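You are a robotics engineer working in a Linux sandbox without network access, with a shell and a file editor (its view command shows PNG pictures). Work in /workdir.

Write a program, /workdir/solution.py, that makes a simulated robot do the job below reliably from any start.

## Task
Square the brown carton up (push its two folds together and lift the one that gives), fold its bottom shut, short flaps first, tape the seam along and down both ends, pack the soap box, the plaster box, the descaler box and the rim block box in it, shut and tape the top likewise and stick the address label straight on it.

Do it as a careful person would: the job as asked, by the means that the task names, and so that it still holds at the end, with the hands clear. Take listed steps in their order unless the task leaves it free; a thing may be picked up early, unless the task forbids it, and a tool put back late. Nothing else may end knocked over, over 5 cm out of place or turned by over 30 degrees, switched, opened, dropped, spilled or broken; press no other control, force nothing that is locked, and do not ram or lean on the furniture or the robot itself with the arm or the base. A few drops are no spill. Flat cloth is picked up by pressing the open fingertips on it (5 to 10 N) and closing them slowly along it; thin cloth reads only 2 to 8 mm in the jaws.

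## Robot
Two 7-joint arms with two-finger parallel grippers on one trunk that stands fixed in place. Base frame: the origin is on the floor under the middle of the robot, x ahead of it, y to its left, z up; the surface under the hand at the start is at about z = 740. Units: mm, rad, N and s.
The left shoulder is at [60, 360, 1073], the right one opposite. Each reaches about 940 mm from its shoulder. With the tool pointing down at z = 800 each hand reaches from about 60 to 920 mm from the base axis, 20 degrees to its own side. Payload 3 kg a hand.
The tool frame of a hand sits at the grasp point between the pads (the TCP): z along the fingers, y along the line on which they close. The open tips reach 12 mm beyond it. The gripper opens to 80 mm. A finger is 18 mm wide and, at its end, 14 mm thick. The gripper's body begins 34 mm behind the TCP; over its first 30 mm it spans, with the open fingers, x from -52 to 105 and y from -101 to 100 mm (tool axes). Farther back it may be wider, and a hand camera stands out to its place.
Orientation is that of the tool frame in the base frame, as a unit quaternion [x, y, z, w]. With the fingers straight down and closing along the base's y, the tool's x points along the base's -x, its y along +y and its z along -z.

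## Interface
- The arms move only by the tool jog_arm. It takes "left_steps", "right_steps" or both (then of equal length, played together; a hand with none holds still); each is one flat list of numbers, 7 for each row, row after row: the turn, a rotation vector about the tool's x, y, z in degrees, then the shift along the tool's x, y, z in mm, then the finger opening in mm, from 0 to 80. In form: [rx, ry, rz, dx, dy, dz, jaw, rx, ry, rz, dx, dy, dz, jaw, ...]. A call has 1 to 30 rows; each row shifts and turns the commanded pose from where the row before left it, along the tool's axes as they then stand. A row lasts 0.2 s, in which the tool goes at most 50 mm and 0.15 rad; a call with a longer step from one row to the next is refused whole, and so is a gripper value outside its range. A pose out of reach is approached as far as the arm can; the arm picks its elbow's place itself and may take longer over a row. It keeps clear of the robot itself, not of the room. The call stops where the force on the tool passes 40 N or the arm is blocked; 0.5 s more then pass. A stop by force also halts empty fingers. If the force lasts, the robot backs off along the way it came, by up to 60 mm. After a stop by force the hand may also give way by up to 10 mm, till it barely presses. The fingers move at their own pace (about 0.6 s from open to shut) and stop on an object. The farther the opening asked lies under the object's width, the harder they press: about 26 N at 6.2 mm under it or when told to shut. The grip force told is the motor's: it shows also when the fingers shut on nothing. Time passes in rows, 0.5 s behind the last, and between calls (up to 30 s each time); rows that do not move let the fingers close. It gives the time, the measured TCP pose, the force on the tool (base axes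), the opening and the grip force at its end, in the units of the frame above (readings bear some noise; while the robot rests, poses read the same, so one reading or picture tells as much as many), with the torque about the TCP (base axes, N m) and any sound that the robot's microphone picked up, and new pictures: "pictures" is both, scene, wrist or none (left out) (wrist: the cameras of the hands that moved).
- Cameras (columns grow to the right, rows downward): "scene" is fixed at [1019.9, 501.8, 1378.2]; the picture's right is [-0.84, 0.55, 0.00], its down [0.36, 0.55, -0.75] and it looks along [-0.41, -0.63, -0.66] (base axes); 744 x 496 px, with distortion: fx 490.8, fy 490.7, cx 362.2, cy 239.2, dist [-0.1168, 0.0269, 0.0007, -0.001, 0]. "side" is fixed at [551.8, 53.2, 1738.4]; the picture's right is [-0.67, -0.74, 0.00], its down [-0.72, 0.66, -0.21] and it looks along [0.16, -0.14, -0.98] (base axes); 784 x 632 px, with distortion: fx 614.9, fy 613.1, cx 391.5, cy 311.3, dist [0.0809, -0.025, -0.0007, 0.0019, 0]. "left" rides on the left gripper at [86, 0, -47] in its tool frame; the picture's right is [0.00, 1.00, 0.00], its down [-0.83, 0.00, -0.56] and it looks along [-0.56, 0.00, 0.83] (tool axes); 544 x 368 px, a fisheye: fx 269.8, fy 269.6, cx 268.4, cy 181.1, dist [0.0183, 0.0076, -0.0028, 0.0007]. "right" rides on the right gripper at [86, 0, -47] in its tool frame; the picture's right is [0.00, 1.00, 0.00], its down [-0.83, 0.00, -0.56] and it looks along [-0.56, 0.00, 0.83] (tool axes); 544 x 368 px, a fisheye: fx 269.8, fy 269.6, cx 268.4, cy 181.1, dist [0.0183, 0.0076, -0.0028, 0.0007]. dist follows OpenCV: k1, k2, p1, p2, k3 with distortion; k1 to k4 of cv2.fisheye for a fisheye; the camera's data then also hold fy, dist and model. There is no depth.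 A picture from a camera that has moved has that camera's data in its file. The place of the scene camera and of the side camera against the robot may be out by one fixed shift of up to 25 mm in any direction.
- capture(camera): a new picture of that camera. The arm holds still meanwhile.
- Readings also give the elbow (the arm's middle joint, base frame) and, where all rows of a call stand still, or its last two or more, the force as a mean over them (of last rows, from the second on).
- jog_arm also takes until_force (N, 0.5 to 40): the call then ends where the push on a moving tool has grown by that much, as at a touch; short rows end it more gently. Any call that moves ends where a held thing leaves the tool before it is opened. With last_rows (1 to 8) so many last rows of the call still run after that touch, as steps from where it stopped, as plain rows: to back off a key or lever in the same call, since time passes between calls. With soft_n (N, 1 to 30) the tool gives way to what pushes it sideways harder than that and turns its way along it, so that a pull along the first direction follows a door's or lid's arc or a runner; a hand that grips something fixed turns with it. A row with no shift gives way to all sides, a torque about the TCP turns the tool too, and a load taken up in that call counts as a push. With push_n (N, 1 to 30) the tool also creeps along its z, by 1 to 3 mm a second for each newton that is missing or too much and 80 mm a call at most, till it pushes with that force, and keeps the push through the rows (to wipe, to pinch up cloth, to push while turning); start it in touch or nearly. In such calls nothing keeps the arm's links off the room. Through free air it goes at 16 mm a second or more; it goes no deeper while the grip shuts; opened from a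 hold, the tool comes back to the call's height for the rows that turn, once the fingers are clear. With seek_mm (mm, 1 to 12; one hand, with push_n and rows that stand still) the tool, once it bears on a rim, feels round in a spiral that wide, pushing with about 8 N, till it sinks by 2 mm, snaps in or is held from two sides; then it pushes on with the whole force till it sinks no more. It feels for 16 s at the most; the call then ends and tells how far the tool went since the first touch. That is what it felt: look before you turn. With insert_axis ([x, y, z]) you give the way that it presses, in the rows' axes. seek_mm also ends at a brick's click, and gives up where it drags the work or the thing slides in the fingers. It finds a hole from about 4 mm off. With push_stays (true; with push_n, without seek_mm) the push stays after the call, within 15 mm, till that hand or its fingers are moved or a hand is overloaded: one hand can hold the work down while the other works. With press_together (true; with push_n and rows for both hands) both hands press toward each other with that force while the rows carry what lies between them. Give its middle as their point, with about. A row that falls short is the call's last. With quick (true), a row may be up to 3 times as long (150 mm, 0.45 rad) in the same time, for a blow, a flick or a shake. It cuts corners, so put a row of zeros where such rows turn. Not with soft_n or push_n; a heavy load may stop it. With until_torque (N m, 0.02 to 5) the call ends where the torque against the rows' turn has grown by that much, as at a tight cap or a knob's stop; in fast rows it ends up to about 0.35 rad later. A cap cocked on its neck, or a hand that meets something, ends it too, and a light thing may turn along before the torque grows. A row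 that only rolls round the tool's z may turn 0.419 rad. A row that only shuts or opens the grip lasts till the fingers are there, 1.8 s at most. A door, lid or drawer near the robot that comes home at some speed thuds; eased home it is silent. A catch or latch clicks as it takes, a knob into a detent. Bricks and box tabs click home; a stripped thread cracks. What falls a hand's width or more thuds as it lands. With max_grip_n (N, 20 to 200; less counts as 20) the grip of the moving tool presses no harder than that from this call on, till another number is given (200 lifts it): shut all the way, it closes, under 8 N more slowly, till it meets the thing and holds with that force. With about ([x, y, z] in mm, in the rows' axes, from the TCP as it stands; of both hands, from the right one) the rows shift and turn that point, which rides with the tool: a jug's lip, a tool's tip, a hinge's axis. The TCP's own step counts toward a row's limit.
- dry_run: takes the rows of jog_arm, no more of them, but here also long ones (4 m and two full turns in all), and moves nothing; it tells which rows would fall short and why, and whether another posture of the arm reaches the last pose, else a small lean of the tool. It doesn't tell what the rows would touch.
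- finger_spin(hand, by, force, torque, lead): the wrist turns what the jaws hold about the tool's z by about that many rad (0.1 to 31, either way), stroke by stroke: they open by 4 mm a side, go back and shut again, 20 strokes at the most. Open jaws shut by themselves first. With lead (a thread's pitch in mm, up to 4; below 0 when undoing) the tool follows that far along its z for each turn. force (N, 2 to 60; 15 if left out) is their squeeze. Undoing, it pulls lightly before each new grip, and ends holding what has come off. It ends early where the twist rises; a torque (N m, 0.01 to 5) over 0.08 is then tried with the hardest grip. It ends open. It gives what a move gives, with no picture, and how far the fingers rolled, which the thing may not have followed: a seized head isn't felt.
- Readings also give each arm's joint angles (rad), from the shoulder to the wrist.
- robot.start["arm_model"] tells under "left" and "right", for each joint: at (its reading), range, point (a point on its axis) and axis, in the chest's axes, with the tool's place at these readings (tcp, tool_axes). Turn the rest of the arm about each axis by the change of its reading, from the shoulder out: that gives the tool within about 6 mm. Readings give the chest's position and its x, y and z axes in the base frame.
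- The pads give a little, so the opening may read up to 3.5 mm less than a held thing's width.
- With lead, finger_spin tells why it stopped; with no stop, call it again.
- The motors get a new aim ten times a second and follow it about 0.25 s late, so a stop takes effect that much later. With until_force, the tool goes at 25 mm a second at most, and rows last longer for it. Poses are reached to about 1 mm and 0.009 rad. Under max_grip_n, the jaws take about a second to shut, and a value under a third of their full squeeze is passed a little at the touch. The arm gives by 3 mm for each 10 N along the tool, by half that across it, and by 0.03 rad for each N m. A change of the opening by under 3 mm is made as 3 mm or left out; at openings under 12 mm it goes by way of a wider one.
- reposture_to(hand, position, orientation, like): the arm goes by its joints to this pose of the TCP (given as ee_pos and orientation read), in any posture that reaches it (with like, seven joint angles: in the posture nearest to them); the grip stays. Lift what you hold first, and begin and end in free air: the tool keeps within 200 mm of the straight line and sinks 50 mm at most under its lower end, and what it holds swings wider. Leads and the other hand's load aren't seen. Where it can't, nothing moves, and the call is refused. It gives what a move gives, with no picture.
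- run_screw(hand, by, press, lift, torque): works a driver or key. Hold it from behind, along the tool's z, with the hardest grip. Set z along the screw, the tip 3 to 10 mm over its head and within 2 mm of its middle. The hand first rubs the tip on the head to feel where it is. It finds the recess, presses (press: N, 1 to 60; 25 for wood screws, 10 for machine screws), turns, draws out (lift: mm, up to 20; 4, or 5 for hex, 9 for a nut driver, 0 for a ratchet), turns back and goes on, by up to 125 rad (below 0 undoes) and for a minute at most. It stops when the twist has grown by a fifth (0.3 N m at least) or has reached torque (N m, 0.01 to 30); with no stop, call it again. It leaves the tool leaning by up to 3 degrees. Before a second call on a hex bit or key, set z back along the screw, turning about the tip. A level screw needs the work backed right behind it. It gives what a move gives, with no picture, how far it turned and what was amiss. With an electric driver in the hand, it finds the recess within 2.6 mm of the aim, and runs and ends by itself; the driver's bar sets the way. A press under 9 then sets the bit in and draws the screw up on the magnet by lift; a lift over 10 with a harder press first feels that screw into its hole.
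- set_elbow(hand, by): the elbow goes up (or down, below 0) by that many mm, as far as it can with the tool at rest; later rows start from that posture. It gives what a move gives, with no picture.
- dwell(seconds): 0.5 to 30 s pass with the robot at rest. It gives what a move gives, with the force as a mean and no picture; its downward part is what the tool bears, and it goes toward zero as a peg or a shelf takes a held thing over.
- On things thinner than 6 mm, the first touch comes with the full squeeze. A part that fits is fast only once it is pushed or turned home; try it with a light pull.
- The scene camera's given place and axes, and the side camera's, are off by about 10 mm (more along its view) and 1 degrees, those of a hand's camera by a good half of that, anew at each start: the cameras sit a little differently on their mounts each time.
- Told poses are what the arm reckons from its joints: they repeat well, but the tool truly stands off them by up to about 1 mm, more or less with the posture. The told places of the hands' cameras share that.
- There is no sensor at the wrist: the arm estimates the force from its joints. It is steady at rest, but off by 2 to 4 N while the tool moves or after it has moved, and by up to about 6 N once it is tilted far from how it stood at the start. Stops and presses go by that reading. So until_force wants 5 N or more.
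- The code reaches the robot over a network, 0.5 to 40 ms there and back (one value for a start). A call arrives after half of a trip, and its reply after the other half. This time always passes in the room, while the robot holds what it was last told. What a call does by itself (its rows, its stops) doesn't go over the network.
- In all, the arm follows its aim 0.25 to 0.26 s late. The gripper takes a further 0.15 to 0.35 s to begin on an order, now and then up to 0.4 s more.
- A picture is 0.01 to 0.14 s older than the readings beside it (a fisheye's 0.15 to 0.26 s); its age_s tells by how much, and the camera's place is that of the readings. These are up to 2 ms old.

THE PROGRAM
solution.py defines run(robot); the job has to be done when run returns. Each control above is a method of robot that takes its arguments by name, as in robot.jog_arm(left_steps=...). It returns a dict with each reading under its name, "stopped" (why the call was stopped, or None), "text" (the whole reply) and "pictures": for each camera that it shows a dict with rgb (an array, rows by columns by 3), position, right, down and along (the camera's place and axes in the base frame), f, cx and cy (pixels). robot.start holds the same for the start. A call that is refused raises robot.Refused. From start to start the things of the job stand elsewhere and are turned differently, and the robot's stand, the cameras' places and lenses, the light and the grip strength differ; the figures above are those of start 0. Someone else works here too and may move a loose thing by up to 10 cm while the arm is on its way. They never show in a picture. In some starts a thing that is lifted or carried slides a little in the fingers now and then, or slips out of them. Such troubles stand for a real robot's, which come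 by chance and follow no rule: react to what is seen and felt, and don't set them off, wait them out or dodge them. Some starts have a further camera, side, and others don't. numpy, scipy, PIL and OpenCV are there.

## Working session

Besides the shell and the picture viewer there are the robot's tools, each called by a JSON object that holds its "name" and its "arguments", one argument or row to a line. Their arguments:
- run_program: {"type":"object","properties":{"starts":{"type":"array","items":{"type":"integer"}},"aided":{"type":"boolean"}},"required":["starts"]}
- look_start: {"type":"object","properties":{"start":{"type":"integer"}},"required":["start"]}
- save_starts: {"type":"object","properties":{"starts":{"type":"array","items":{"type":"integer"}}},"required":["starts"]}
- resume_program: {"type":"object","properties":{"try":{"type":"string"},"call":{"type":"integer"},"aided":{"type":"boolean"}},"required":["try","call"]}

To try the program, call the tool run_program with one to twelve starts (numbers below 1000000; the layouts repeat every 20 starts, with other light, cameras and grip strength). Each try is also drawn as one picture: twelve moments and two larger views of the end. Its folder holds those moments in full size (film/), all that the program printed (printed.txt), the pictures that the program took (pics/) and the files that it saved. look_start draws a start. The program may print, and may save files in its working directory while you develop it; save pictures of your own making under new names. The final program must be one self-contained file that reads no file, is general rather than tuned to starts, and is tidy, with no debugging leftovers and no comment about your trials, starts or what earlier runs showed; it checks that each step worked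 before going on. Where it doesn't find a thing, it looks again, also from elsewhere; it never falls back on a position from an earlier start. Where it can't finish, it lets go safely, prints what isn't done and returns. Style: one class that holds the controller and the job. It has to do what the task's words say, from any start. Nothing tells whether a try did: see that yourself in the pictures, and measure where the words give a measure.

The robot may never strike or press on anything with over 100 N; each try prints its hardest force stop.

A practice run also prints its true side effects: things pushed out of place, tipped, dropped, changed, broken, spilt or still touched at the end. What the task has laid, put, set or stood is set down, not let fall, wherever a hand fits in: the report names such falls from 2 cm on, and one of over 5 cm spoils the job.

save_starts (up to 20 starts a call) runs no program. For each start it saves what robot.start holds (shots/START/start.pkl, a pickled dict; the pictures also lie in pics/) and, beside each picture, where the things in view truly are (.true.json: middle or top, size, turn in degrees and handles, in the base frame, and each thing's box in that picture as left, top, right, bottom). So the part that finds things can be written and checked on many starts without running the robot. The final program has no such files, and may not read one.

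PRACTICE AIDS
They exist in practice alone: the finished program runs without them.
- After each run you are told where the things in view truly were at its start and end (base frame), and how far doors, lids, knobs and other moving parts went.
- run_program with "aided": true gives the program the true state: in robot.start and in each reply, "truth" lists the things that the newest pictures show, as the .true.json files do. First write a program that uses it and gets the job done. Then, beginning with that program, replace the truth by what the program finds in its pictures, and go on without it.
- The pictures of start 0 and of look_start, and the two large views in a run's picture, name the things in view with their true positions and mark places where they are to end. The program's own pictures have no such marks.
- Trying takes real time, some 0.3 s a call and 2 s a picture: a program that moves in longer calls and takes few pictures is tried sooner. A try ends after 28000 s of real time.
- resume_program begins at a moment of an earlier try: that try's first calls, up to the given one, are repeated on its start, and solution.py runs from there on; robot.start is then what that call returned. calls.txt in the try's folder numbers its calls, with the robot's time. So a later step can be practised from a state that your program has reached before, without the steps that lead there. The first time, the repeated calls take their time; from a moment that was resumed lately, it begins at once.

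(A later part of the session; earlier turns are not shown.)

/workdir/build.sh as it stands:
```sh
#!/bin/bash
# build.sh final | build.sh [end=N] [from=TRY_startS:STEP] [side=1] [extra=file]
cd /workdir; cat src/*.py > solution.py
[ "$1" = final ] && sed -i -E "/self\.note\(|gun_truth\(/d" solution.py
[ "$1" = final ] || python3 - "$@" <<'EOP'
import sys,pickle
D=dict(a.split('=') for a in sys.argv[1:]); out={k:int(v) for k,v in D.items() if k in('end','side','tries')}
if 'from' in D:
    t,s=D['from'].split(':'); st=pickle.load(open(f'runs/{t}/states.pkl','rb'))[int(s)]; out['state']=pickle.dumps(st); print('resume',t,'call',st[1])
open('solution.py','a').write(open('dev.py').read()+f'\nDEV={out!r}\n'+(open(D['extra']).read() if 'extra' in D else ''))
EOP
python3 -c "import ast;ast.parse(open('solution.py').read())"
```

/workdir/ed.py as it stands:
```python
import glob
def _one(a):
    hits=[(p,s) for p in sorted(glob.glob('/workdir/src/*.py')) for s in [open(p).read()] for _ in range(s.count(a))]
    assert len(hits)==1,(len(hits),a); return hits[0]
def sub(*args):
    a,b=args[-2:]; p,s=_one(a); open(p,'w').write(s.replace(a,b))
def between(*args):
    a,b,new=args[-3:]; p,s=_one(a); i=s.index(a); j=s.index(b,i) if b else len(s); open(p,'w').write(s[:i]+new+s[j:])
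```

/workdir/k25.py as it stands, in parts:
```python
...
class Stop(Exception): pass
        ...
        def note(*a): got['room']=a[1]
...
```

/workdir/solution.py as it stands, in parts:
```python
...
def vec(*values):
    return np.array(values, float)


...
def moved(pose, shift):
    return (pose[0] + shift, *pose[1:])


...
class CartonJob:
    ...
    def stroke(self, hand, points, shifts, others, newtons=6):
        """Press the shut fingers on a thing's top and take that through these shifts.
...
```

{"name": "resume_program", "arguments": {
  "try": "136_start541",
  "call": 541
}}

```text
start 541: the program ran to its end; ended at 1903 s after 300 calls; force stops 0; side effects: none; picture: runs/139_start541/film.png
truly, at the start (base frame, mm): brown carton middle [718.0, -209.0, 742.0], turned -72.0 degrees; soap box middle [816.0, 4.0, 755.0], turned -110.0 degrees; brown carton inside top [675.0, -223.0, 828.0], turned -72.0 degrees; plaster box middle [777.0, 166.0, 753.0], turned -106.0 degrees; descaler box middle [682.0, 33.0, 757.0], turned -87.0 degrees; rim block box middle [655.0, 186.0, 756.0], turned -81.0 degrees; address label middle [916.0, 106.0, 815.0], turned -103.0 degrees; brown carton front bottom flap middle [628.0, -238.0, 742.0], turned to 0.0 degrees (shut 90.0, open 0.0); brown carton left bottom flap middle [621.0, -203.0, 749.0], turned to 0.0 degrees (shut 90.0, open 0.0); brown carton back bottom flap middle [679.0, -400.0, 752.0], turned to 0.0 degrees (shut 90.0, open 0.0); brown carton left wall middle [707.0, -176.0, 749.0], turned to 2.0 degrees (shut 90.0, open 0.0); brown carton back wall middle [769.0, -371.0, 752.0], turned to 178.0 degrees (shut 90.0, open 0.0); label feeder middle [942.0, 100.0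, 777.0], turned -103.0 degrees; brown carton left top flap middle [793.0, -149.0, 749.0], turned to 0.0 degrees (shut 90.0, open 0.0); brown carton front top flap middle [807.0, -181.0, 742.0], turned to 0.0 degrees (shut 90.0, open 0.0); brown carton back top flap middle [858.0, -343.0, 752.0], turned to 0.0 degrees (shut 90.0, open 0.0)
truly, at the end (base frame, mm): brown carton middle [699.0, -101.0, 792.0], turned -20.0 degrees; soap box middle [664.0, -206.0, 818.0], turned -109.0 degrees; brown carton inside top [670.0, -182.0, 748.0], turned -20.0 degrees; descaler box middle [662.0, -207.0, 760.0], turned -110.0 degrees; rim block box middle [747.0, -238.0, 763.0], turned -110.0 degrees; address label middle [916.0, 106.0, 815.0], turned -103.0 degrees; brown carton back top flap middle [657.0, -238.0, 874.0], turned to 43.6 degrees (shut 90.0, open 0.0); brown carton front top flap middle [690.0, -128.0, 875.0], turned to 42.4 degrees (shut 90.0, open 0.0); brown carton back wall middle [646.0, -266.0, 792.0], turned to 92.2 degrees (shut 90.0, open 0.0); brown carton left top flap middle [599.0, -155.0, 840.0], turned to 88.7 degrees (shut 90.0, open 0.0); brown carton right top flap middle [747.0, -211.0, 840.0], turned to 88.7 degrees (shut 90.0, open 0.0); brown carton left wall middle [558.0, -142.0, 792.0], turned to 87.8 degrees (shut 90.0, open 0.0); brown carton back bottom flap middle [661.0, -225.0, 742.0], turned to 90.0 degrees (shut 90.0, open 0.0); brown carton left bottom flap middle [599.0, -155.0, 745.0], turned to 89.7 degrees (shut 90.0, open 0.0); brown carton front bottom flap middle [685.0, -141.0, 742.0], turned to 90.0 degrees (shut 90.0, open 0.0); red tape gun middle [896.0, -459.0, 769.0], turned -104.0 degrees
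truly, parts that move: brown carton front bottom flap turns from 90 (shut) to 0 (open) degrees: 0 at the start, 0 to 90.3 on the way, 90 at the end; brown carton left bottom flap turns from 90 (shut) to 0 (open) degrees: 0 at the start, 0 to 127.9 on the way, 89.7 at the end; brown carton back bottom flap turns from 90 (shut) to 0 (open) degrees: 0 at the start, -1.1 to 90.3 on the way, 90 at the end; brown carton left wall turns from 90 (shut) to 0 (open) degrees: 2 at the start, 2 to 126.6 on the way, 87.8 at the end; brown carton back wall turns from 90 (shut) to 0 (open) degrees: 178 at the start, 53.4 to 178 on the way, 92.2 at the end; brown carton left top flap turns from 90 (shut) to 0 (open) degrees: 0 at the start, 0 to 135.5 on the way, 88.7 at the end; brown carton front top flap turns from 90 (shut) to 0 (open) degrees: 0 at the start, -1.7 to 86.7 on the way, 42.4 at the end; brown carton back top flap turns from 90 (shut) to 0 (open) degrees: 0 at the start, -1.6 to 88.4 on the way, 43.6 at the end
Trouble: the tape gun does not come to lie ready
Trouble: the tape gun does not come to lie ready
Trouble: the tape gun does not come to lie ready
Trouble: the tape gun does not come to lie ready
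```

```bash
cd /workdir; grep -v FIT runs/139_start541/log.txt | sed 's/ q[-0-9.,]*//g; s/ TR .*//' | cut -c1-200 | sed -n 1,75p
```

```text
== 13 tape the top
[542] 1124s review:913 |l 560,0,1042 F-1,-3,0 w80 |r 561,-329,1041 F-1,1,1 w80
[543] 1124s review:914 |l 560,0,1042 F-0,-3,0 w80 |r 561,-330,1041 F-0,1,1 w80
[544] 1130s rest:678 |l 600,91,1060 F-3,-2,0 w80 |r 601,-420,1060 F0,-0,1 w80
[545] 1132s repose:671 |r 600,-420,1060 F0,-0,1 w80
[546] 1133s find_gun:1051 |r 599,-480,1010 F-1,0,1 w80
[547] 1134s find_gun:1052 |r 599,-480,1010 F-2,0,1 w80
[548] 1136s find_gun:1051 |r 659,-559,990 F-1,1,0 w80
[549] 1137s find_gun:1052 |r 659,-560,989 F-0,0,-0 w80
  NOTE gun 10.6,5.8,8.3,7.9,14.4,7.0,31.6,14.1 906.9,-470.3,75.4 0.3,-0.9,0.0
[550] 1139s find_gun:1051 |r 739,-441,1100 F-1,1,-0 w80
[551] 1140s find_gun:1052 |r 739,-440,1100 F0,2,0 w80
[552] 1142s find_gun:1051 |r 719,-620,1040 F-0,0,1 w80
[553] 1142s find_gun:1052 |r 719,-620,1040 F0,0,0 w80
  NOTE gun 22.4,7.7,15.3,26.1,17.4,11.3,12.9,67.5 982.8,-392.0,-120.2 0.3,-0.9,0.0
  NOTE leaning 20.0 0.5,0.0,-0.9 -0.9,0.0,-0.5
[554] 1148s stroke:658 |r 907,-492,1058 F-2,-1,2 w0
[555] 1154s let_down:641 |r 906,-491,924 F-0,0,0 w0
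[556] 1157s let_down:641 |r 907,-492,870 F-1,0,0 w0
[557] 1159s stroke:662 STOP:stopped in row 8 (right hand): the force on the tool changed by as much as was asked; the commanded pose now l |r 906,-492,863 F-1,-1,2 w0
[558] 1164s stroke:664 |r 839,-452,832 F-1,-1,0 w0
[559] 1165s stroke:665 |r 838,-452,1051 F-2,-1,-0 w0
[560] 1167s rest:678 |r 601,-420,1059 F0,-0,0 w80
[561] 1169s repose:671 |r 600,-420,1060 F-2,2,1 w80
[562] 1170s find_gun:1051 |r 600,-479,1010 F-0,1,-0 w80
[563] 1171s find_gun:1052 |r 600,-480,1010 F0,-0,-0 w80
[564] 1172s find_gun:1051 |r 660,-560,990 F-1,1,-0 w80
[565] 1173s find_gun:1052 |r 660,-560,990 F-1,1,-0 w80
  NOTE gun 23.7,64.3,20.5,14.0,18.1,41.3,14.7,25.6 889.1,-365.9,-105.3 0.0,0.0,1.0
  NOTE leaning 20.0 0.5,0.0,-0.9 -0.9,0.0,-0.5
[566] 1177s stroke:658 |r 868,-492,1007 F-1,0,0 w0
[567] 1183s let_down:641 |r 867,-492,873 F-1,-1,0 w0
[568] 1186s let_down:641 |r 868,-493,817 F-1,-1,-0 w0
[569] 1188s stroke:662 STOP:stopped in row 8 (right hand): the force on the tool changed by as much as was asked; the commanded pose now l |r 868,-493,812 F-1,-0,0 w0
[570] 1195s stroke:664 |r 749,-567,813 F-0,-0,0 w0
[571] 1198s stroke:664 |r 706,-601,813 F0,0,1 w0
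[572] 1200s stroke:665 |r 705,-601,1032 F0,2,1 w0
[573] 1202s rest:678 |r 599,-419,1060 F-2,2,1 w80
[574] 1205s repose:671 |r 600,-420,1060 F-2,0,1 w80
[575] 1206s find_gun:1051 |r 599,-480,1010 F-1,0,0 w80
[576] 1207s find_gun:1052 |r 599,-480,1010 F-1,0,-1 w80
[577] 1209s find_gun:1051 |r 659,-560,990 F-0,0,0 w80
[578] 1210s find_gun:1052 |r 659,-560,989 F0,0,-0 w80
  NOTE gun 21.9,66.0,16.2,13.2,19.6,40.5,13.3,21.3 890.3,-366.0,-105.4 0.0,0.0,1.0
  NOTE leaning 20.0 0.5,0.0,-0.9 -0.9,0.0,-0.5
[579] 1214s stroke:658 |r 869,-493,1007 F-1,-0,1 w0
[580] 1220s let_down:641 |r 868,-493,872 F-2,-1,1 w0
[581] 1222s let_down:641 |r 869,-492,819 F-2,1,1 w0
[582] 1225s stroke:662 STOP:stopped in row 9 (right hand): the force on the tool changed by as much as was asked; the commanded pose now l |r 868,-493,812 F-2,-1,2 w0
[583] 1231s stroke:664 |r 750,-568,812 F-2,0,3 w0
[584] 1234s stroke:664 |r 706,-600,813 F-1,1,0 w0
[585] 1236s stroke:665 |r 706,-602,1033 F-1,-2,2 w0
[586] 1238s rest:678 |r 600,-421,1061 F0,1,0 w80
[587] 1241s repose:671 |r 600,-420,1060 F-1,1,-0 w80
[588] 1242s find_gun:1051 |r 602,-481,1010 F-1,2,-0 w80
[589] 1243s find_gun:1052 |r 601,-480,1010 F-2,2,1 w80
[590] 1244s find_gun:1051 |r 661,-560,990 F-0,1,1 w80
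[591] 1245s find_gun:1052 |r 661,-560,991 F-0,1,2 w80
  NOTE gun 23.8,66.7,21.0,12.1,17.5,39.3,13.2,23.5 889.7,-366.1,-105.1 0.0,0.0,1.0
  NOTE leaning 20.0 0.5,0.0,-0.9 -0.9,0.0,-0.5
[592] 1250s stroke:658 |r 869,-491,1009 F0,-0,-1 w0
[593] 1255s let_down:641 |r 870,-492,875 F0,-0,-0 w0
[594] 1258s let_down:641 |r 869,-492,820 F-0,-1,2 w0
[595] 1261s stroke:662 STOP:stopped in row 9 (right hand): the force on the tool changed by as much as was asked; the commanded pose now l |r 870,-492,812 F-2,-0,3 w0
[596] 1268s stroke:664 |r 750,-567,812 F-1,-0,2 w0
[597] 1270s stroke:664 |r 707,-600,813 F-0,1,0 w0
[598] 1272s stroke:665 |r 708,-602,1033 F-2,0,1 w0
[599] 1274s rest:678 |r 600,-422,1062 F-2,1,-0 w80
[600] 1275s repose:671 |r 600,-420,1060 F-0,1,0 w80
[601] 1276s find_gun:1051 |r 600,-481,1010 F-2,0,-0 w80
[602] 1277s find_gun:1052 |r 600,-480,1010 F-2,0,0 w80
[603] 1279s find_gun:1051 |r 660,-560,991 F-1,1,-1 w80
[604] 1280s find_gun:1052 |r 660,-560,991 F-1,1,-2 w80
  NOTE gun 20.8,62.9,16.0,14.2,16.9,39.7,12.5,25.7 891.7,-366.4,-105.1 0.0,0.0,1.0
  NOTE leaning 20.0 0.5,0.0,-0.9 -0.9,0.0,-0.5
```

```bash
cd /workdir && python3 - <<'E'
from ed import sub
sub("def stroke(self, hand, points, shifts, others, newtons=6):","def stroke(self, hand, points, shifts, others, newtons=6, depth=1):")
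sub("touch = moved(self.aim[hand], -Z)","touch = moved(self.aim[hand], -depth * Z)")
sub("self.stroke('right', [roll + vec(-15, 0, 24)], shifts, around, 13)","self.stroke('right', [roll + vec(-15, 0, 24)], shifts, around, 13, 4)")
E
./build.sh final && cp solution.py final_140.py && diff final_136.py solution.py; awk 'length>120' solution.py | wc -l; python3 -m pyflakes solution.py 2>&1 | head; grep -c "note(\|gun_truth\|confirm_flat" solution.py
```

```text
532c532
< WORK_PLACE = vec(680, -183, -19)
---
> FLAT_PLACE, WORK_PLACE = vec(660, -176, -90), vec(680, -183, -19)
644c644
<     def stroke(self, hand, points, shifts, others, newtons=6):
---
>     def stroke(self, hand, points, shifts, others, newtons=6, depth=1):
662c662
<         touch = moved(self.aim[hand], -Z)
---
>         touch = moved(self.aim[hand], -depth * Z)
732,734c732,734
<     def confirm_flat(self):
<         """From just above its folds: see that there is still card close inside all four of its edges."""
<         views, axes = self.look(*HANDS), rot(Z, self.lying[2])
---
>     def still_flat(self, views):
>         """Whether there is card close inside all four edges of where the flat carton was found."""
>         axes = rot(Z, self.lying[2])
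740c740,773
<         if (share.sum(axis=1) < 0.7 * (count > 0).sum(axis=1)).any():
---
>         return (share.sum(axis=1) >= 0.7 * (count > 0).sum(axis=1)).all()
> 
>     def box_below(self, view, pose):
>         """The name of a box that lies where the fingers come down to this pose, or None."""
>         tips = (pose[0] + pose[1] @ vec(-9, 0, TIP)) * (1, 1, 0) + (self.table + 28) * Z
>         out = unit(pose[1][:, 0] * (1, 1, 0))
>         points = tips + np.outer(range(-4, 22, 2), out)[:, None] + np.outer(range(-50, 51, 2), np.cross(Z, out))
>         for name, (colour, _) in BOXES.items():
>             share, _ = seen_share([view], [tint(view, colour)], points)
>             if share.sum() > 12:
>                 return name
>         return None
> 
>     def make_room(self, name):
>         """Slide a box away from the flat carton, both as that lies and as it is to lie."""
>         flat, goal = (lying_model(self.table)((*place[:3], 2)) for place in (self.lying, FLAT_PLACE))
>         self.rest(*HANDS)
>         boxes = self.look_round(name)
>         self.move((None, rot(Z, -45) @ DOWN))
>         box = boxes.pop(name)
>         self.drag_box(box, flat + self.obstacles(boxes.values()),
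>                       lambda slid: gap(self.box_parts(slid), flat + goal) - 32)
> 
>     def come_beside(self, poses, height):
>         """Let both hands down to this height over poses beside the flat carton, having seen that they have room."""
>         def lower(up):
>             if not self.move(*[moved(pose, up * Z) for pose in poses], step=5, until_force=14):
>                 raise RuntimeError('something lies under a hand beside the flat carton')
> 
>         self.move(*[moved(pose, 90 * Z) for pose in poses])
>         lower(55)
>         self.trim(*HANDS)
>         views = self.look(*HANDS)
>         if not self.still_flat(views):
741a775,778
>         if name := self.box_below(views[0], poses[0]):
>             self.make_room(name)
>             raise RuntimeError('the %s lay too near the flat carton' % name)
>         lower(height)
745,746d781
<         goal = vec(660, -176, -90)
< 
756c791,792
<             if norm(self.lying[:2] - goal[:2]) < 7 and abs(self.lying[2] - goal[2]) < 2.5:
---
>             way = FLAT_PLACE - self.lying[:3]
>             if norm(way[:2]) < 7 and abs(way[2]) < 2.5:
758,766c794,798
<             self.move(*grip(self.lying, -8, 90))
<             self.move(*grip(self.lying, -8, 55))
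<             self.trim(*HANDS)
<             self.confirm_flat()
<             self.move(*grip(self.lying, -8, 2), step=10)
<             self.move(*grip(self.lying, 4, 2), step=4)
<             self.move_both([grip(self.lying[:3] + part * (goal - self.lying[:3]), 4, 2)
<                             for part in (0.25, 0.5, 0.75, 1)], step=10, turn=1.5)
<             self.move_both([grip(goal, -6, 3), grip(goal, -6, 130)], step=20)
---
>             self.come_beside(grip(self.lying, -8, 0), 10)
>             self.move_both([grip(self.lying, -8, 2), grip(self.lying, 4, 2)], step=4)
>             self.move_both([grip(self.lying[:3] + part * way, 4, 2) for part in (0.25, 0.5, 0.75, 1)],
>                            step=10, turn=1.5)
>             self.move_both([grip(FLAT_PLACE, -6, 3), grip(FLAT_PLACE, -6, 130)], step=20)
793,796c825
<         self.move_both([[moved(pose, height * Z) for pose in beside] for height in (90, 55)])
<         self.trim(*HANDS)
<         self.confirm_flat()
<         self.move(*[moved(pose, 6 * Z) for pose in beside], step=8)
---
>         self.come_beside(beside, 6)
1024c1053,1054
<                     place, _ = fit(model, guess - (0, 0, back), (12, 12, 8), views, GUN_COLOUR)
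---
>                     span = (12, 12, 8) if height == GUN_HEIGHT else (30, 30, 25)
>                     place, _ = fit(model, guess - (0, 0, back), span, views, GUN_COLOUR)
1073c1103
<                 self.stroke('right', [roll + vec(-15, 0, 24)], shifts, around, 13)
---
>                 self.stroke('right', [roll + vec(-15, 0, 24)], shifts, around, 13, 4)
1408c1438,1439
<         parts += standing_model(self.rim, self.lower_flaps)(self.carton)
---
>         if self.carton is not None:
>             parts += standing_model(self.rim, self.lower_flaps)(self.carton)
1417,1418c1448,1449
<     def drag_box(self, box, others):
<         """Press the shut fingers on a box and slide it to the nearest spot where it can be taken, or else inward."""
---
>     def drag_box(self, box, others, room):
>         """Press the shut fingers on a box and slide it to the nearest spot where it has room, or else inward."""
1426,1427c1457,1458
<         rooms = [arm_room('left', moved(self.over_box(box, 0), shift), others) for shift in shifts]
<         choices = [shift for spare in (14, 5) for shift, room in zip(shifts, rooms) if room >= spare]
---
>         spares = [room(box + np.r_[shift, 0, 0, 0]) for shift in shifts]
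>         choices = [shift for least in (14, 5) for shift, spare in zip(shifts, spares) if spare >= least]
1430c1461
<             raise RuntimeError('there is no room to take a box')
---
>             raise RuntimeError('there is no room to slide a box')
1444a1476,1478
>         def room(lying):
>             return arm_room('left', self.over_box(lying, 0), others)
> 
1453,1454c1487,1488
<             elif arm_room('left', self.over_box(box, 0), others) < 2:
<                 self.drag_box(box, others)
---
>             elif room(box) < 2:
>                 self.drag_box(box, others, room)
1672c1706
<         return [('look over the table', self.survey, 2), ('square the carton up', self.square_up, 4),
---
>         return [('look over the table', self.survey, 2), ('square the carton up', self.square_up, 6),
0
python3.13: No module named pyflakes
0
```

{"name": "run_program", "arguments": {
  "starts": [600,601,602,603,604,605,606,607,608,624]
}}

```text
start 600: the program ran to its end; ended at 1035 s after 486 calls; force stops 0; side effects: none; picture: runs/140_start600/film.png
truly, at the start (base frame, mm): brown carton middle [680.0, -180.0, 742.0], turned -81.0 degrees; soap box middle [728.0, 57.0, 755.0], turned -89.0 degrees; brown carton inside top [636.0, -187.0, 828.0], turned -81.0 degrees; plaster box middle [777.0, 214.0, 753.0], turned -114.0 degrees; descaler box middle [619.0, 26.0, 757.0], turned -101.0 degrees; rim block box middle [644.0, 204.0, 756.0], turned -86.0 degrees; address label middle [892.0, 103.0, 815.0], turned -102.0 degrees; brown carton back bottom flap middle [614.0, -363.0, 752.0], turned to 0.0 degrees (shut 90.0, open 0.0); brown carton front bottom flap middle [588.0, -195.0, 742.0], turned to 0.0 degrees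 (shut 90.0, open 0.0); brown carton left bottom flap middle [586.0, -160.0, 749.0], turned to 0.0 degrees (shut 90.0, open 0.0); brown carton back wall middle [707.0, -348.0, 752.0], turned to 178.0 degrees (shut 90.0, open 0.0); brown carton left wall middle [675.0, -146.0, 749.0], turned to 2.0 degrees (shut 90.0, open 0.0); brown carton back top flap middle [800.0, -333.0, 752.0], turned to 0.0 degrees (shut 90.0, open 0.0); brown carton front top flap middle [773.0, -166.0, 742.0], turned to 0.0 degrees (shut 90.0, open 0.0); brown carton left top flap middle [763.0, -131.0, 749.0], turned to 0.0 degrees (shut 90.0, open 0.0)
truly, at the end (base frame, mm): brown carton middle [708.0, -97.0, 792.0], turned -19.0 degrees; soap box middle [672.0, -205.0, 818.0], turned -110.0 degrees; brown carton inside top [680.0, -179.0, 748.0], turned -19.0 degrees; plaster box middle [673.0, -205.0, 790.0], turned -109.0 degrees; descaler box middle [672.0, -205.0, 760.0], turned -109.0 degrees; rim block box middle [755.0, -234.0, 763.0], turned -110.0 degrees; address label middle [697.0, -138.0, 845.0], turned -109.0 degrees; brown carton back top flap middle [670.0, -222.0, 843.0], turned to 90.2 degrees (shut 90.0, open 0.0); brown carton back wall middle [656.0, -263.0, 792.0], turned to 91.7 degrees (shut 90.0, open 0.0); brown carton left top flap middle [608.0, -153.0, 839.0], turned to 90.0 degrees (shut 90.0, open 0.0); brown carton front top flap middle [694.0, -138.0, 843.0], turned to 90.2 degrees (shut 90.0, open 0.0); brown carton right top flap middle [756.0, -207.0, 839.0], turned to 90.0 degrees (shut 90.0, open 0.0); brown carton left wall middle [567.0, -140.0, 792.0], turned to 88.3 degrees (shut 90.0, open 0.0); brown carton back bottom flap middle [670.0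, -222.0, 742.0], turned to 90.0 degrees (shut 90.0, open 0.0); brown carton right wall middle [797.0, -220.0, 792.0], turned to 88.3 degrees (shut 90.0, open 0.0); red tape gun middle [794.0, -578.0, 769.0], turned 12.0 degrees
truly, parts that move: brown carton back bottom flap turns from 90 (shut) to 0 (open) degrees: 0 at the start, -0.6 to 90.3 on the way, 90 at the end; brown carton front bottom flap turns from 90 (shut) to 0 (open) degrees: 0 at the start, 0 to 90.3 on the way, 90 at the end; brown carton left bottom flap turns from 90 (shut) to 0 (open) degrees: 0 at the start, 0 to 125 on the way, 89.7 at the end; brown carton back wall turns from 90 (shut) to 0 (open) degrees: 178 at the start, 53.2 to 178 on the way, 91.7 at the end; brown carton left wall turns from 90 (shut) to 0 (open) degrees: 2 at the start, 2 to 126.8 on the way, 88.3 at the end; brown carton back top flap turns from 90 (shut) to 0 (open) degrees: 0 at the start, -1.5 to 90.3 on the way, 90.2 at the end; brown carton front top flap turns from 90 (shut) to 0 (open) degrees: 0 at the start, -0.9 to 90.3 on the way, 90.2 at the end; brown carton left top flap turns from 90 (shut) to 0 (open) degrees: 0 at the start, 0 to 142.9 on the way, 90 at the end
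The job is done.

start 601: the program ran to its end; ended at 1062 s after 498 calls; force stops 0; side effects: none; picture: runs/140_start601/film.png
truly, at the start (base frame, mm): brown carton middle [718.0, -209.0, 742.0], turned -72.0 degrees; soap box middle [816.0, 4.0, 755.0], turned -110.0 degrees; brown carton inside top [675.0, -223.0, 828.0], turned -72.0 degrees; plaster box middle [777.0, 166.0, 753.0], turned -106.0 degrees; descaler box middle [682.0, 33.0, 757.0], turned -87.0 degrees; rim block box middle [655.0, 186.0, 756.0], turned -81.0 degrees; address label middle [916.0, 106.0, 815.0], turned -103.0 degrees; brown carton front bottom flap middle [628.0, -238.0, 742.0], turned to 0.0 degrees (shut 90.0, open 0.0); brown carton left bottom flap middle [621.0, -203.0, 749.0], turned to 0.0 degrees (shut 90.0, open 0.0); brown carton back bottom flap middle [679.0, -400.0, 752.0], turned to 0.0 degrees (shut 90.0, open 0.0); brown carton left wall middle [707.0, -176.0, 749.0], turned to 2.0 degrees (shut 90.0, open 0.0); brown carton back wall middle [769.0, -371.0, 752.0], turned to 178.0 degrees (shut 90.0, open 0.0); brown carton left top flap middle [793.0, -149.0, 749.0], turned to 0.0 degrees (shut 90.0, open 0.0); brown carton front top flap middle [807.0, -181.0, 742.0], turned to 0.0 degrees (shut 90.0, open 0.0); brown carton back top flap middle [858.0, -343.0, 752.0], turned to 0.0 degrees (shut 90.0, open 0.0); red tape gun middle [784.0, -586.0, 769.0], turned 10.0 degrees
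truly, at the end (base frame, mm): brown carton middle [703.0, -100.0, 792.0], turned -20.0 degrees; soap box middle [670.0, -207.0, 818.0], turned -110.0 degrees; brown carton inside top [674.0, -182.0, 748.0], turned -20.0 degrees; plaster box middle [670.0, -207.0, 790.0], turned -109.0 degrees; descaler box middle [667.0, -207.0, 760.0], turned -110.0 degrees; rim block box middle [744.0, -237.0, 763.0], turned -110.0 degrees; address label middle [692.0, -141.0, 845.0], turned -110.0 degrees; brown carton back top flap middle [665.0, -225.0, 843.0], turned to 90.2 degrees (shut 90.0, open 0.0); brown carton back wall middle [650.0, -266.0, 792.0], turned to 92.3 degrees (shut 90.0, open 0.0); brown carton front top flap middle [689.0, -141.0, 843.0], turned to 90.2 degrees (shut 90.0, open 0.0); brown carton left top flap middle [603.0, -155.0, 839.0], turned to 90.0 degrees (shut 90.0, open 0.0); brown carton right top flap middle [750.0, -211.0, 839.0], turned to 90.0 degrees (shut 90.0, open 0.0); brown carton left wall middle [562.0, -142.0, 792.0], turned to 87.7 degrees (shut 90.0, open 0.0); brown carton back bottom flap middle [665.0, -225.0, 742.0], turned to 90.0 degrees (shut 90.0, open 0.0); brown carton right wall middle [791.0, -225.0, 792.0], turned to 87.7 degrees (shut 90.0, open 0.0); red tape gun middle [787.0, -588.0, 769.0], turned 9.0 degrees
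truly, parts that move: brown carton front bottom flap turns from 90 (shut) to 0 (open) degrees: 0 at the start, -0.2 to 90.3 on the way, 90 at the end; brown carton left bottom flap turns from 90 (shut) to 0 (open) degrees: 0 at the start, 0 to 126.9 on the way, 89.7 at the end; brown carton back bottom flap turns from 90 (shut) to 0 (open) degrees: 0 at the start, -1.5 to 90.3 on the way, 90 at the end; brown carton left wall turns from 90 (shut) to 0 (open) degrees: 2 at the start, 2 to 126.7 on the way, 87.7 at the end; brown carton back wall turns from 90 (shut) to 0 (open) degrees: 178 at the start, 53.3 to 178 on the way, 92.3 at the end; brown carton left top flap turns from 90 (shut) to 0 (open) degrees: 0 at the start, 0 to 134.9 on the way, 90 at the end; brown carton front top flap turns from 90 (shut) to 0 (open) degrees: 0 at the start, -1.4 to 90.3 on the way, 90.2 at the end; brown carton back top flap turns from 90 (shut) to 0 (open) degrees: 0 at the start, -4 to 90.3 on the way, 90.2 at the end
Trouble: stopped in row 11 (right hand): the held thing left the tool; the commanded pose is now the measured one
Trouble: stopped in row 4 (left hand): the held thing left the tool; the commanded pose is now the measured one
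The job is done.

start 602: the program ran to its end; ended at 993 s after 458 calls; force stops 0; side effects: none; picture: runs/140_start602/film.png
truly, at the start (base frame, mm): brown carton middle [685.0, -168.0, 742.0], turned -74.0 degrees; soap box middle [763.0, 38.0, 755.0], turned -92.0 degrees; brown carton inside top [642.0, -181.0, 828.0], turned -74.0 degrees; plaster box middle [769.0, 169.0, 753.0], turned -94.0 degrees; descaler box middle [665.0, 27.0, 757.0], turned -92.0 degrees; rim block box middle [687.0, 199.0, 756.0], turned -78.0 degrees; address label middle [855.0, 139.0, 815.0], turned -94.0 degrees; brown carton back bottom flap middle [642.0, -358.0, 752.0], turned to 0.0 degrees (shut 90.0, open 0.0); brown carton front bottom flap middle [594.0, -194.0, 742.0], turned to 0.0 degrees (shut 90.0, open 0.0); brown carton left bottom flap middle [588.0, -160.0, 749.0], turned to 0.0 degrees (shut 90.0, open 0.0); brown carton right bottom flap middle [655.0, -390.0, 745.0], turned to -0.0 degrees (shut 90.0, open 0.0); brown carton back wall middle [732.0, -332.0, 752.0], turned to 178.0 degrees (shut 90.0, open 0.0); brown carton left wall middle [675.0, -135.0, 749.0], turned to 2.0 degrees (shut 90.0, open 0.0); label feeder middle [881.0, 137.0, 777.0], turned -94.0 degrees; brown carton right wall middle [742.0, -366.0, 745.0], turned to 2.0 degrees (shut 90.0, open 0.0); brown carton back top flap middle [822.0, -306.0, 752.0], turned to 0.0 degrees (shut 90.0, open 0.0)
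truly, at the end (base frame, mm): brown carton middle [702.0, -100.0, 792.0], turned -21.0 degrees; soap box middle [665.0, -207.0, 818.0], turned -111.0 degrees; brown carton inside top [671.0, -181.0, 748.0], turned -21.0 degrees; plaster box middle [667.0, -209.0, 790.0], turned -110.0 degrees; descaler box middle [666.0, -208.0, 760.0], turned -111.0 degrees; rim block box middle [749.0, -242.0, 763.0], turned -111.0 degrees; address label middle [689.0, -139.0, 845.0], turned -111.0 degrees; brown carton back top flap middle [662.0, -224.0, 843.0], turned to 90.2 degrees (shut 90.0, open 0.0); brown carton back wall middle [647.0, -264.0, 792.0], turned to 92.2 degrees (shut 90.0, open 0.0); brown carton front top flap middle [687.0, -140.0, 843.0], turned to 90.3 degrees (shut 90.0, open 0.0); brown carton left top flap middle [601.0, -153.0, 839.0], turned to 90.0 degrees (shut 90.0, open 0.0); brown carton right top flap middle [747.0, -211.0, 839.0], turned to 90.0 degrees (shut 90.0, open 0.0); brown carton left wall middle [560.0, -139.0, 792.0], turned to 87.8 degrees (shut 90.0, open 0.0); brown carton back bottom flap middle [662.0, -224.0, 742.0], turned to 90.0 degrees (shut 90.0, open 0.0); brown carton right wall middle [788.0, -225.0, 792.0], turned to 87.8 degrees (shut 90.0, open 0.0); red tape gun middle [788.0, -590.0, 769.0], turned 9.0 degrees
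truly, parts that move: brown carton back bottom flap turns from 90 (shut) to 0 (open) degrees: 0 at the start, -1.2 to 90.3 on the way, 90 at the end; brown carton front bottom flap turns from 90 (shut) to 0 (open) degrees: 0 at the start, -0.1 to 90.3 on the way, 90 at the end; brown carton left bottom flap turns from 90 (shut) to 0 (open) degrees: 0 at the start, 0 to 128.3 on the way, 89.7 at the end; brown carton right bottom flap turns from 90 (shut) to 0 (open) degrees: -0 at the start, -0 to 136.1 on the way, 89.7 at the end; brown carton back wall turns from 90 (shut) to 0 (open) degrees: 178 at the start, 53.9 to 178 on the way, 92.2 at the end; brown carton left wall turns from 90 (shut) to 0 (open) degrees: 2 at the start, 2 to 126.1 on the way, 87.8 at the end; brown carton right wall turns from 90 (shut) to 0 (open) degrees: 2 at the start, 2 to 126.1 on the way, 87.8 at the end; brown carton back top flap turns from 90 (shut) to 0 (open) degrees: 0 at the start, -1.7 to 90.3 on the way, 90.2 at the end
The job is done.

start 603: the program ran to its end; ended at 1073 s after 493 calls; force stops 0; side effects: none; picture: runs/140_start603/film.png
truly, at the start (base frame, mm): brown carton middle [738.0, -201.0, 742.0], turned -91.0 degrees; soap box middle [785.0, 3.0, 755.0], turned -68.0 degrees; brown carton inside top [693.0, -201.0, 828.0], turned -91.0 degrees; plaster box middle [767.0, 138.0, 753.0], turned -103.0 degrees; descaler box middle [666.0, 27.0, 757.0], turned -90.0 degrees; rim block box middle [640.0, 200.0, 756.0], turned -115.0 degrees; address label middle [895.0, 99.0, 815.0], turned -88.0 degrees; brown carton front bottom flap middle [644.0, -200.0, 742.0], turned to 0.0 degrees (shut 90.0, open 0.0); brown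 carton left bottom flap middle [648.0, -165.0, 749.0], turned to 0.0 degrees (shut 90.0, open 0.0); brown carton back bottom flap middle [641.0, -370.0, 752.0], turned to 0.0 degrees (shut 90.0, open 0.0); label feeder middle [921.0, 100.0, 777.0], turned -88.0 degrees; brown carton left wall middle [738.0, -166.0, 749.0], turned to 2.0 degrees (shut 90.0, open 0.0); brown carton back wall middle [734.0, -371.0, 752.0], turned to 178.0 degrees (shut 90.0, open 0.0)
truly, at the end (base frame, mm): brown carton middle [706.0, -100.0, 792.0], turned -18.0 degrees; soap box middle [676.0, -209.0, 818.0], turned -109.0 degrees; brown carton inside top [679.0, -183.0, 748.0], turned -18.0 degrees; plaster box middle [673.0, -211.0, 790.0], turned -108.0 degrees; descaler box middle [672.0, -210.0, 760.0], turned -108.0 degrees; rim block box middle [748.0, -239.0, 763.0], turned -110.0 degrees; address label middle [693.0, -141.0, 845.0], turned -109.0 degrees; brown carton back top flap middle [671.0, -226.0, 843.0], turned to 90.2 degrees (shut 90.0, open 0.0); brown carton back wall middle [657.0, -267.0, 792.0], turned to 92.3 degrees (shut 90.0, open 0.0); brown carton front top flap middle [692.0, -141.0, 843.0], turned to 90.3 degrees (shut 90.0, open 0.0); brown carton left top flap middle [608.0, -157.0, 839.0], turned to 90.0 degrees (shut 90.0, open 0.0); brown carton right top flap middle [756.0, -210.0, 839.0], turned to 90.0 degrees (shut 90.0, open 0.0); brown carton left wall middle [566.0, -145.0, 792.0], turned to 87.7 degrees (shut 90.0, open 0.0); brown carton back bottom flap middle [671.0, -226.0, 742.0], turned to 90.0 degrees (shut 90.0, open 0.0); brown carton right wall middle [797.0, -222.0, 792.0], turned to 87.7 degrees (shut 90.0, open 0.0);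 red tape gun middle [788.0, -585.0, 769.0], turned 11.0 degrees
truly, parts that move: brown carton front bottom flap turns from 90 (shut) to 0 (open) degrees: 0 at the start, -0.2 to 90.3 on the way, 90 at the end; brown carton left bottom flap turns from 90 (shut) to 0 (open) degrees: 0 at the start, 0 to 129.9 on the way, 89.7 at the end; brown carton back bottom flap turns from 90 (shut) to 0 (open) degrees: 0 at the start, -0.9 to 90.3 on the way, 90 at the end; brown carton left wall turns from 90 (shut) to 0 (open) degrees: 2 at the start, 2 to 126.9 on the way, 87.7 at the end; brown carton back wall turns from 90 (shut) to 0 (open) degrees: 178 at the start, 53.1 to 178 on the way, 92.3 at the end; brown carton back top flap turns from 90 (shut) to 0 (open) degrees: 0 at the start, -1.4 to 90.3 on the way, 90.2 at the end; brown carton front top flap turns from 90 (shut) to 0 (open) degrees: 0 at the start, -1.9 to 90.3 on the way, 90.3 at the end; brown carton left top flap turns from 90 (shut) to 0 (open) degrees: 0 at the start, 0 to 133.7 on the way, 90 at the end
Trouble: the rim block box is no longer there
The job is done.

start 604: the program ran to its end; ended at 1064 s after 494 calls; force stops 0; side effects: none; picture: runs/140_start604/film.png
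truly, at the start (base frame, mm): brown carton middle [705.0, -167.0, 742.0], turned -78.0 degrees; soap box middle [725.0, 38.0, 755.0], turned -60.0 degrees; brown carton inside top [661.0, -176.0, 828.0], turned -78.0 degrees; plaster box middle [792.0, 183.0, 753.0], turned -109.0 degrees; descaler box middle [621.0, 26.0, 757.0], turned -116.0 degrees; rim block box middle [675.0, 163.0, 756.0], turned -75.0 degrees; address label middle [895.0, 44.0, 815.0], turned -108.0 degrees; brown carton back bottom flap middle [649.0, -353.0, 752.0], turned to 0.0 degrees (shut 90.0, open 0.0); brown carton right bottom flap middle [660.0, -386.0, 745.0], turned to -0.0 degrees (shut 90.0, open 0.0); brown carton front bottom flap middle [613.0, -186.0, 742.0], turned to 0.0 degrees (shut 90.0, open 0.0); brown carton back wall middle [741.0, -333.0, 752.0], turned to 178.0 degrees (shut 90.0, open 0.0); brown carton left bottom flap middle [609.0, -151.0, 749.0], turned to 0.0 degrees (shut 90.0, open 0.0); brown carton right wall middle [748.0, -367.0, 745.0], turned to 2.0 degrees (shut 90.0, open 0.0); brown carton left wall middle [697.0, -132.0, 749.0], turned to 2.0 degrees (shut 90.0, open 0.0); brown carton back top flap middle [832.0, -313.0, 752.0], turned to 0.0 degrees (shut 90.0, open 0.0); brown carton right top flap middle [836.0, -348.0, 745.0], turned to -0.0 degrees (shut 90.0, open 0.0)
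truly, at the end (base frame, mm): brown carton middle [706.0, -99.0, 792.0], turned -19.0 degrees; soap box middle [671.0, -206.0, 818.0], turned -109.0 degrees; brown carton inside top [678.0, -181.0, 748.0], turned -19.0 degrees; plaster box middle [670.0, -206.0, 790.0], turned -108.0 degrees; descaler box middle [667.0, -207.0, 760.0], turned -109.0 degrees; rim block box middle [752.0, -236.0, 763.0], turned -110.0 degrees; address label middle [692.0, -140.0, 845.0], turned -109.0 degrees; brown carton back top flap middle [666.0, -223.0, 843.0], turned to 90.2 degrees (shut 90.0, open 0.0); brown carton back wall middle [652.0, -264.0, 792.0], turned to 90.7 degrees (shut 90.0, open 0.0); brown carton front top flap middle [692.0, -140.0, 843.0], turned to 90.3 degrees (shut 90.0, open 0.0); brown carton left top flap middle [605.0, -156.0, 839.0], turned to 90.0 degrees (shut 90.0, open 0.0); brown carton right top flap middle [753.0, -207.0, 839.0], turned to 90.0 degrees (shut 90.0, open 0.0); brown carton left wall middle [564.0, -142.0, 792.0], turned to 89.3 degrees (shut 90.0, open 0.0); brown carton back bottom flap middle [666.0, -223.0, 742.0], turned to 90.0 degrees (shut 90.0, open 0.0); brown carton right wall middle [794.0, -221.0, 792.0], turned to 89.3 degrees (shut 90.0, open 0.0); red tape gun middle [790.0, -589.0, 769.0], turned 9.0 degrees
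truly, parts that move: brown carton back bottom flap turns from 90 (shut) to 0 (open) degrees: 0 at the start, -1 to 90.3 on the way, 90 at the end; brown carton right bottom flap turns from 90 (shut) to 0 (open) degrees: -0 at the start, -0 to 137.4 on the way, 89.7 at the end; brown carton front bottom flap turns from 90 (shut) to 0 (open) degrees: 0 at the start, -0.1 to 90.3 on the way, 90 at the end; brown carton back wall turns from 90 (shut) to 0 (open) degrees: 178 at the start, 52.6 to 178 on the way, 90.7 at the end; brown carton left bottom flap turns from 90 (shut) to 0 (open) degrees: 0 at the start, 0 to 130.5 on the way, 89.7 at the end; brown carton right wall turns from 90 (shut) to 0 (open) degrees: 2 at the start, 2 to 127.4 on the way, 89.3 at the end; brown carton left wall turns from 90 (shut) to 0 (open) degrees: 2 at the start, 2 to 127.4 on the way, 89.3 at the end; brown carton back top flap turns from 90 (shut) to 0 (open) degrees: 0 at the start, -1.4 to 90.3 on the way, 90.2 at the end
Trouble: the plaster box is not between the fingers
The job is done.

start 605: the program ran to its end; ended at 998 s after 467 calls; force stops 0; side effects: none; picture: runs/140_start605/film.png
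truly, at the start (base frame, mm): brown carton middle [751.0, -165.0, 742.0], turned -107.0 degrees; soap box middle [765.0, 46.0, 755.0], turned -81.0 degrees; brown carton inside top [708.0, -152.0, 828.0], turned -107.0 degrees; plaster box middle [757.0, 210.0, 753.0], turned -95.0 degrees; descaler box middle [644.0, 52.0, 757.0], turned -124.0 degrees; rim block box middle [666.0, 182.0, 756.0], turned -79.0 degrees; address label middle [883.0, 73.0, 815.0], turned -61.0 degrees; brown carton back bottom flap middle [612.0, -300.0, 752.0], turned to 0.0 degrees (shut 90.0, open 0.0); brown carton front bottom flap middle [661.0, -137.0, 742.0], turned to 0.0 degrees (shut 90.0, open 0.0); brown carton right bottom flap middle [605.0, -334.0, 745.0], turned to -0.0 degrees (shut 90.0, open 0.0); brown carton left bottom flap middle [675.0, -105.0, 749.0], turned to 0.0 degrees (shut 90.0, open 0.0); brown carton back wall middle [702.0, -327.0, 752.0], turned to 178.0 degrees (shut 90.0, open 0.0); brown carton right wall middle [691.0, -361.0, 745.0], turned to 2.0 degrees (shut 90.0, open 0.0); brown carton left wall middle [761.0, -131.0, 749.0], turned to 2.0 degrees (shut 90.0, open 0.0); brown carton back top flap middle [791.0, -354.0, 752.0], turned to 0.0 degrees (shut 90.0, open 0.0); brown carton front top flap middle [841.0, -192.0, 742.0], turned to 0.0 degrees (shut 90.0, open 0.0)
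truly, at the end (base frame, mm): brown carton middle [709.0, -99.0, 792.0], turned -19.0 degrees; soap box middle [672.0, -207.0, 818.0], turned -109.0 degrees; brown carton inside top [681.0, -181.0, 748.0], turned -19.0 degrees; plaster box middle [672.0, -207.0, 790.0], turned -109.0 degrees; descaler box middle [669.0, -208.0, 760.0], turned -109.0 degrees; rim block box middle [749.0, -235.0, 763.0], turned -110.0 degrees; address label middle [696.0, -140.0, 845.0], turned -109.0 degrees; brown carton back top flap middle [669.0, -223.0, 843.0], turned to 90.2 degrees (shut 90.0, open 0.0); brown carton back wall middle [655.0, -264.0, 792.0], turned to 90.7 degrees (shut 90.0, open 0.0); brown carton front top flap middle [696.0, -140.0, 843.0], turned to 90.2 degrees (shut 90.0, open 0.0); brown carton left top flap middle [608.0, -156.0, 839.0], turned to 90.0 degrees (shut 90.0, open 0.0); brown carton right top flap middle [757.0, -208.0, 839.0], turned to 90.0 degrees (shut 90.0, open 0.0); brown carton left wall middle [567.0, -142.0, 792.0], turned to 89.3 degrees (shut 90.0, open 0.0); brown carton back bottom flap middle [669.0, -223.0, 742.0], turned to 90.0 degrees (shut 90.0, open 0.0); brown carton right wall middle [798.0, -221.0, 792.0], turned to 89.3 degrees (shut 90.0, open 0.0); red tape gun middle [785.0, -586.0, 769.0], turned 8.0 degrees
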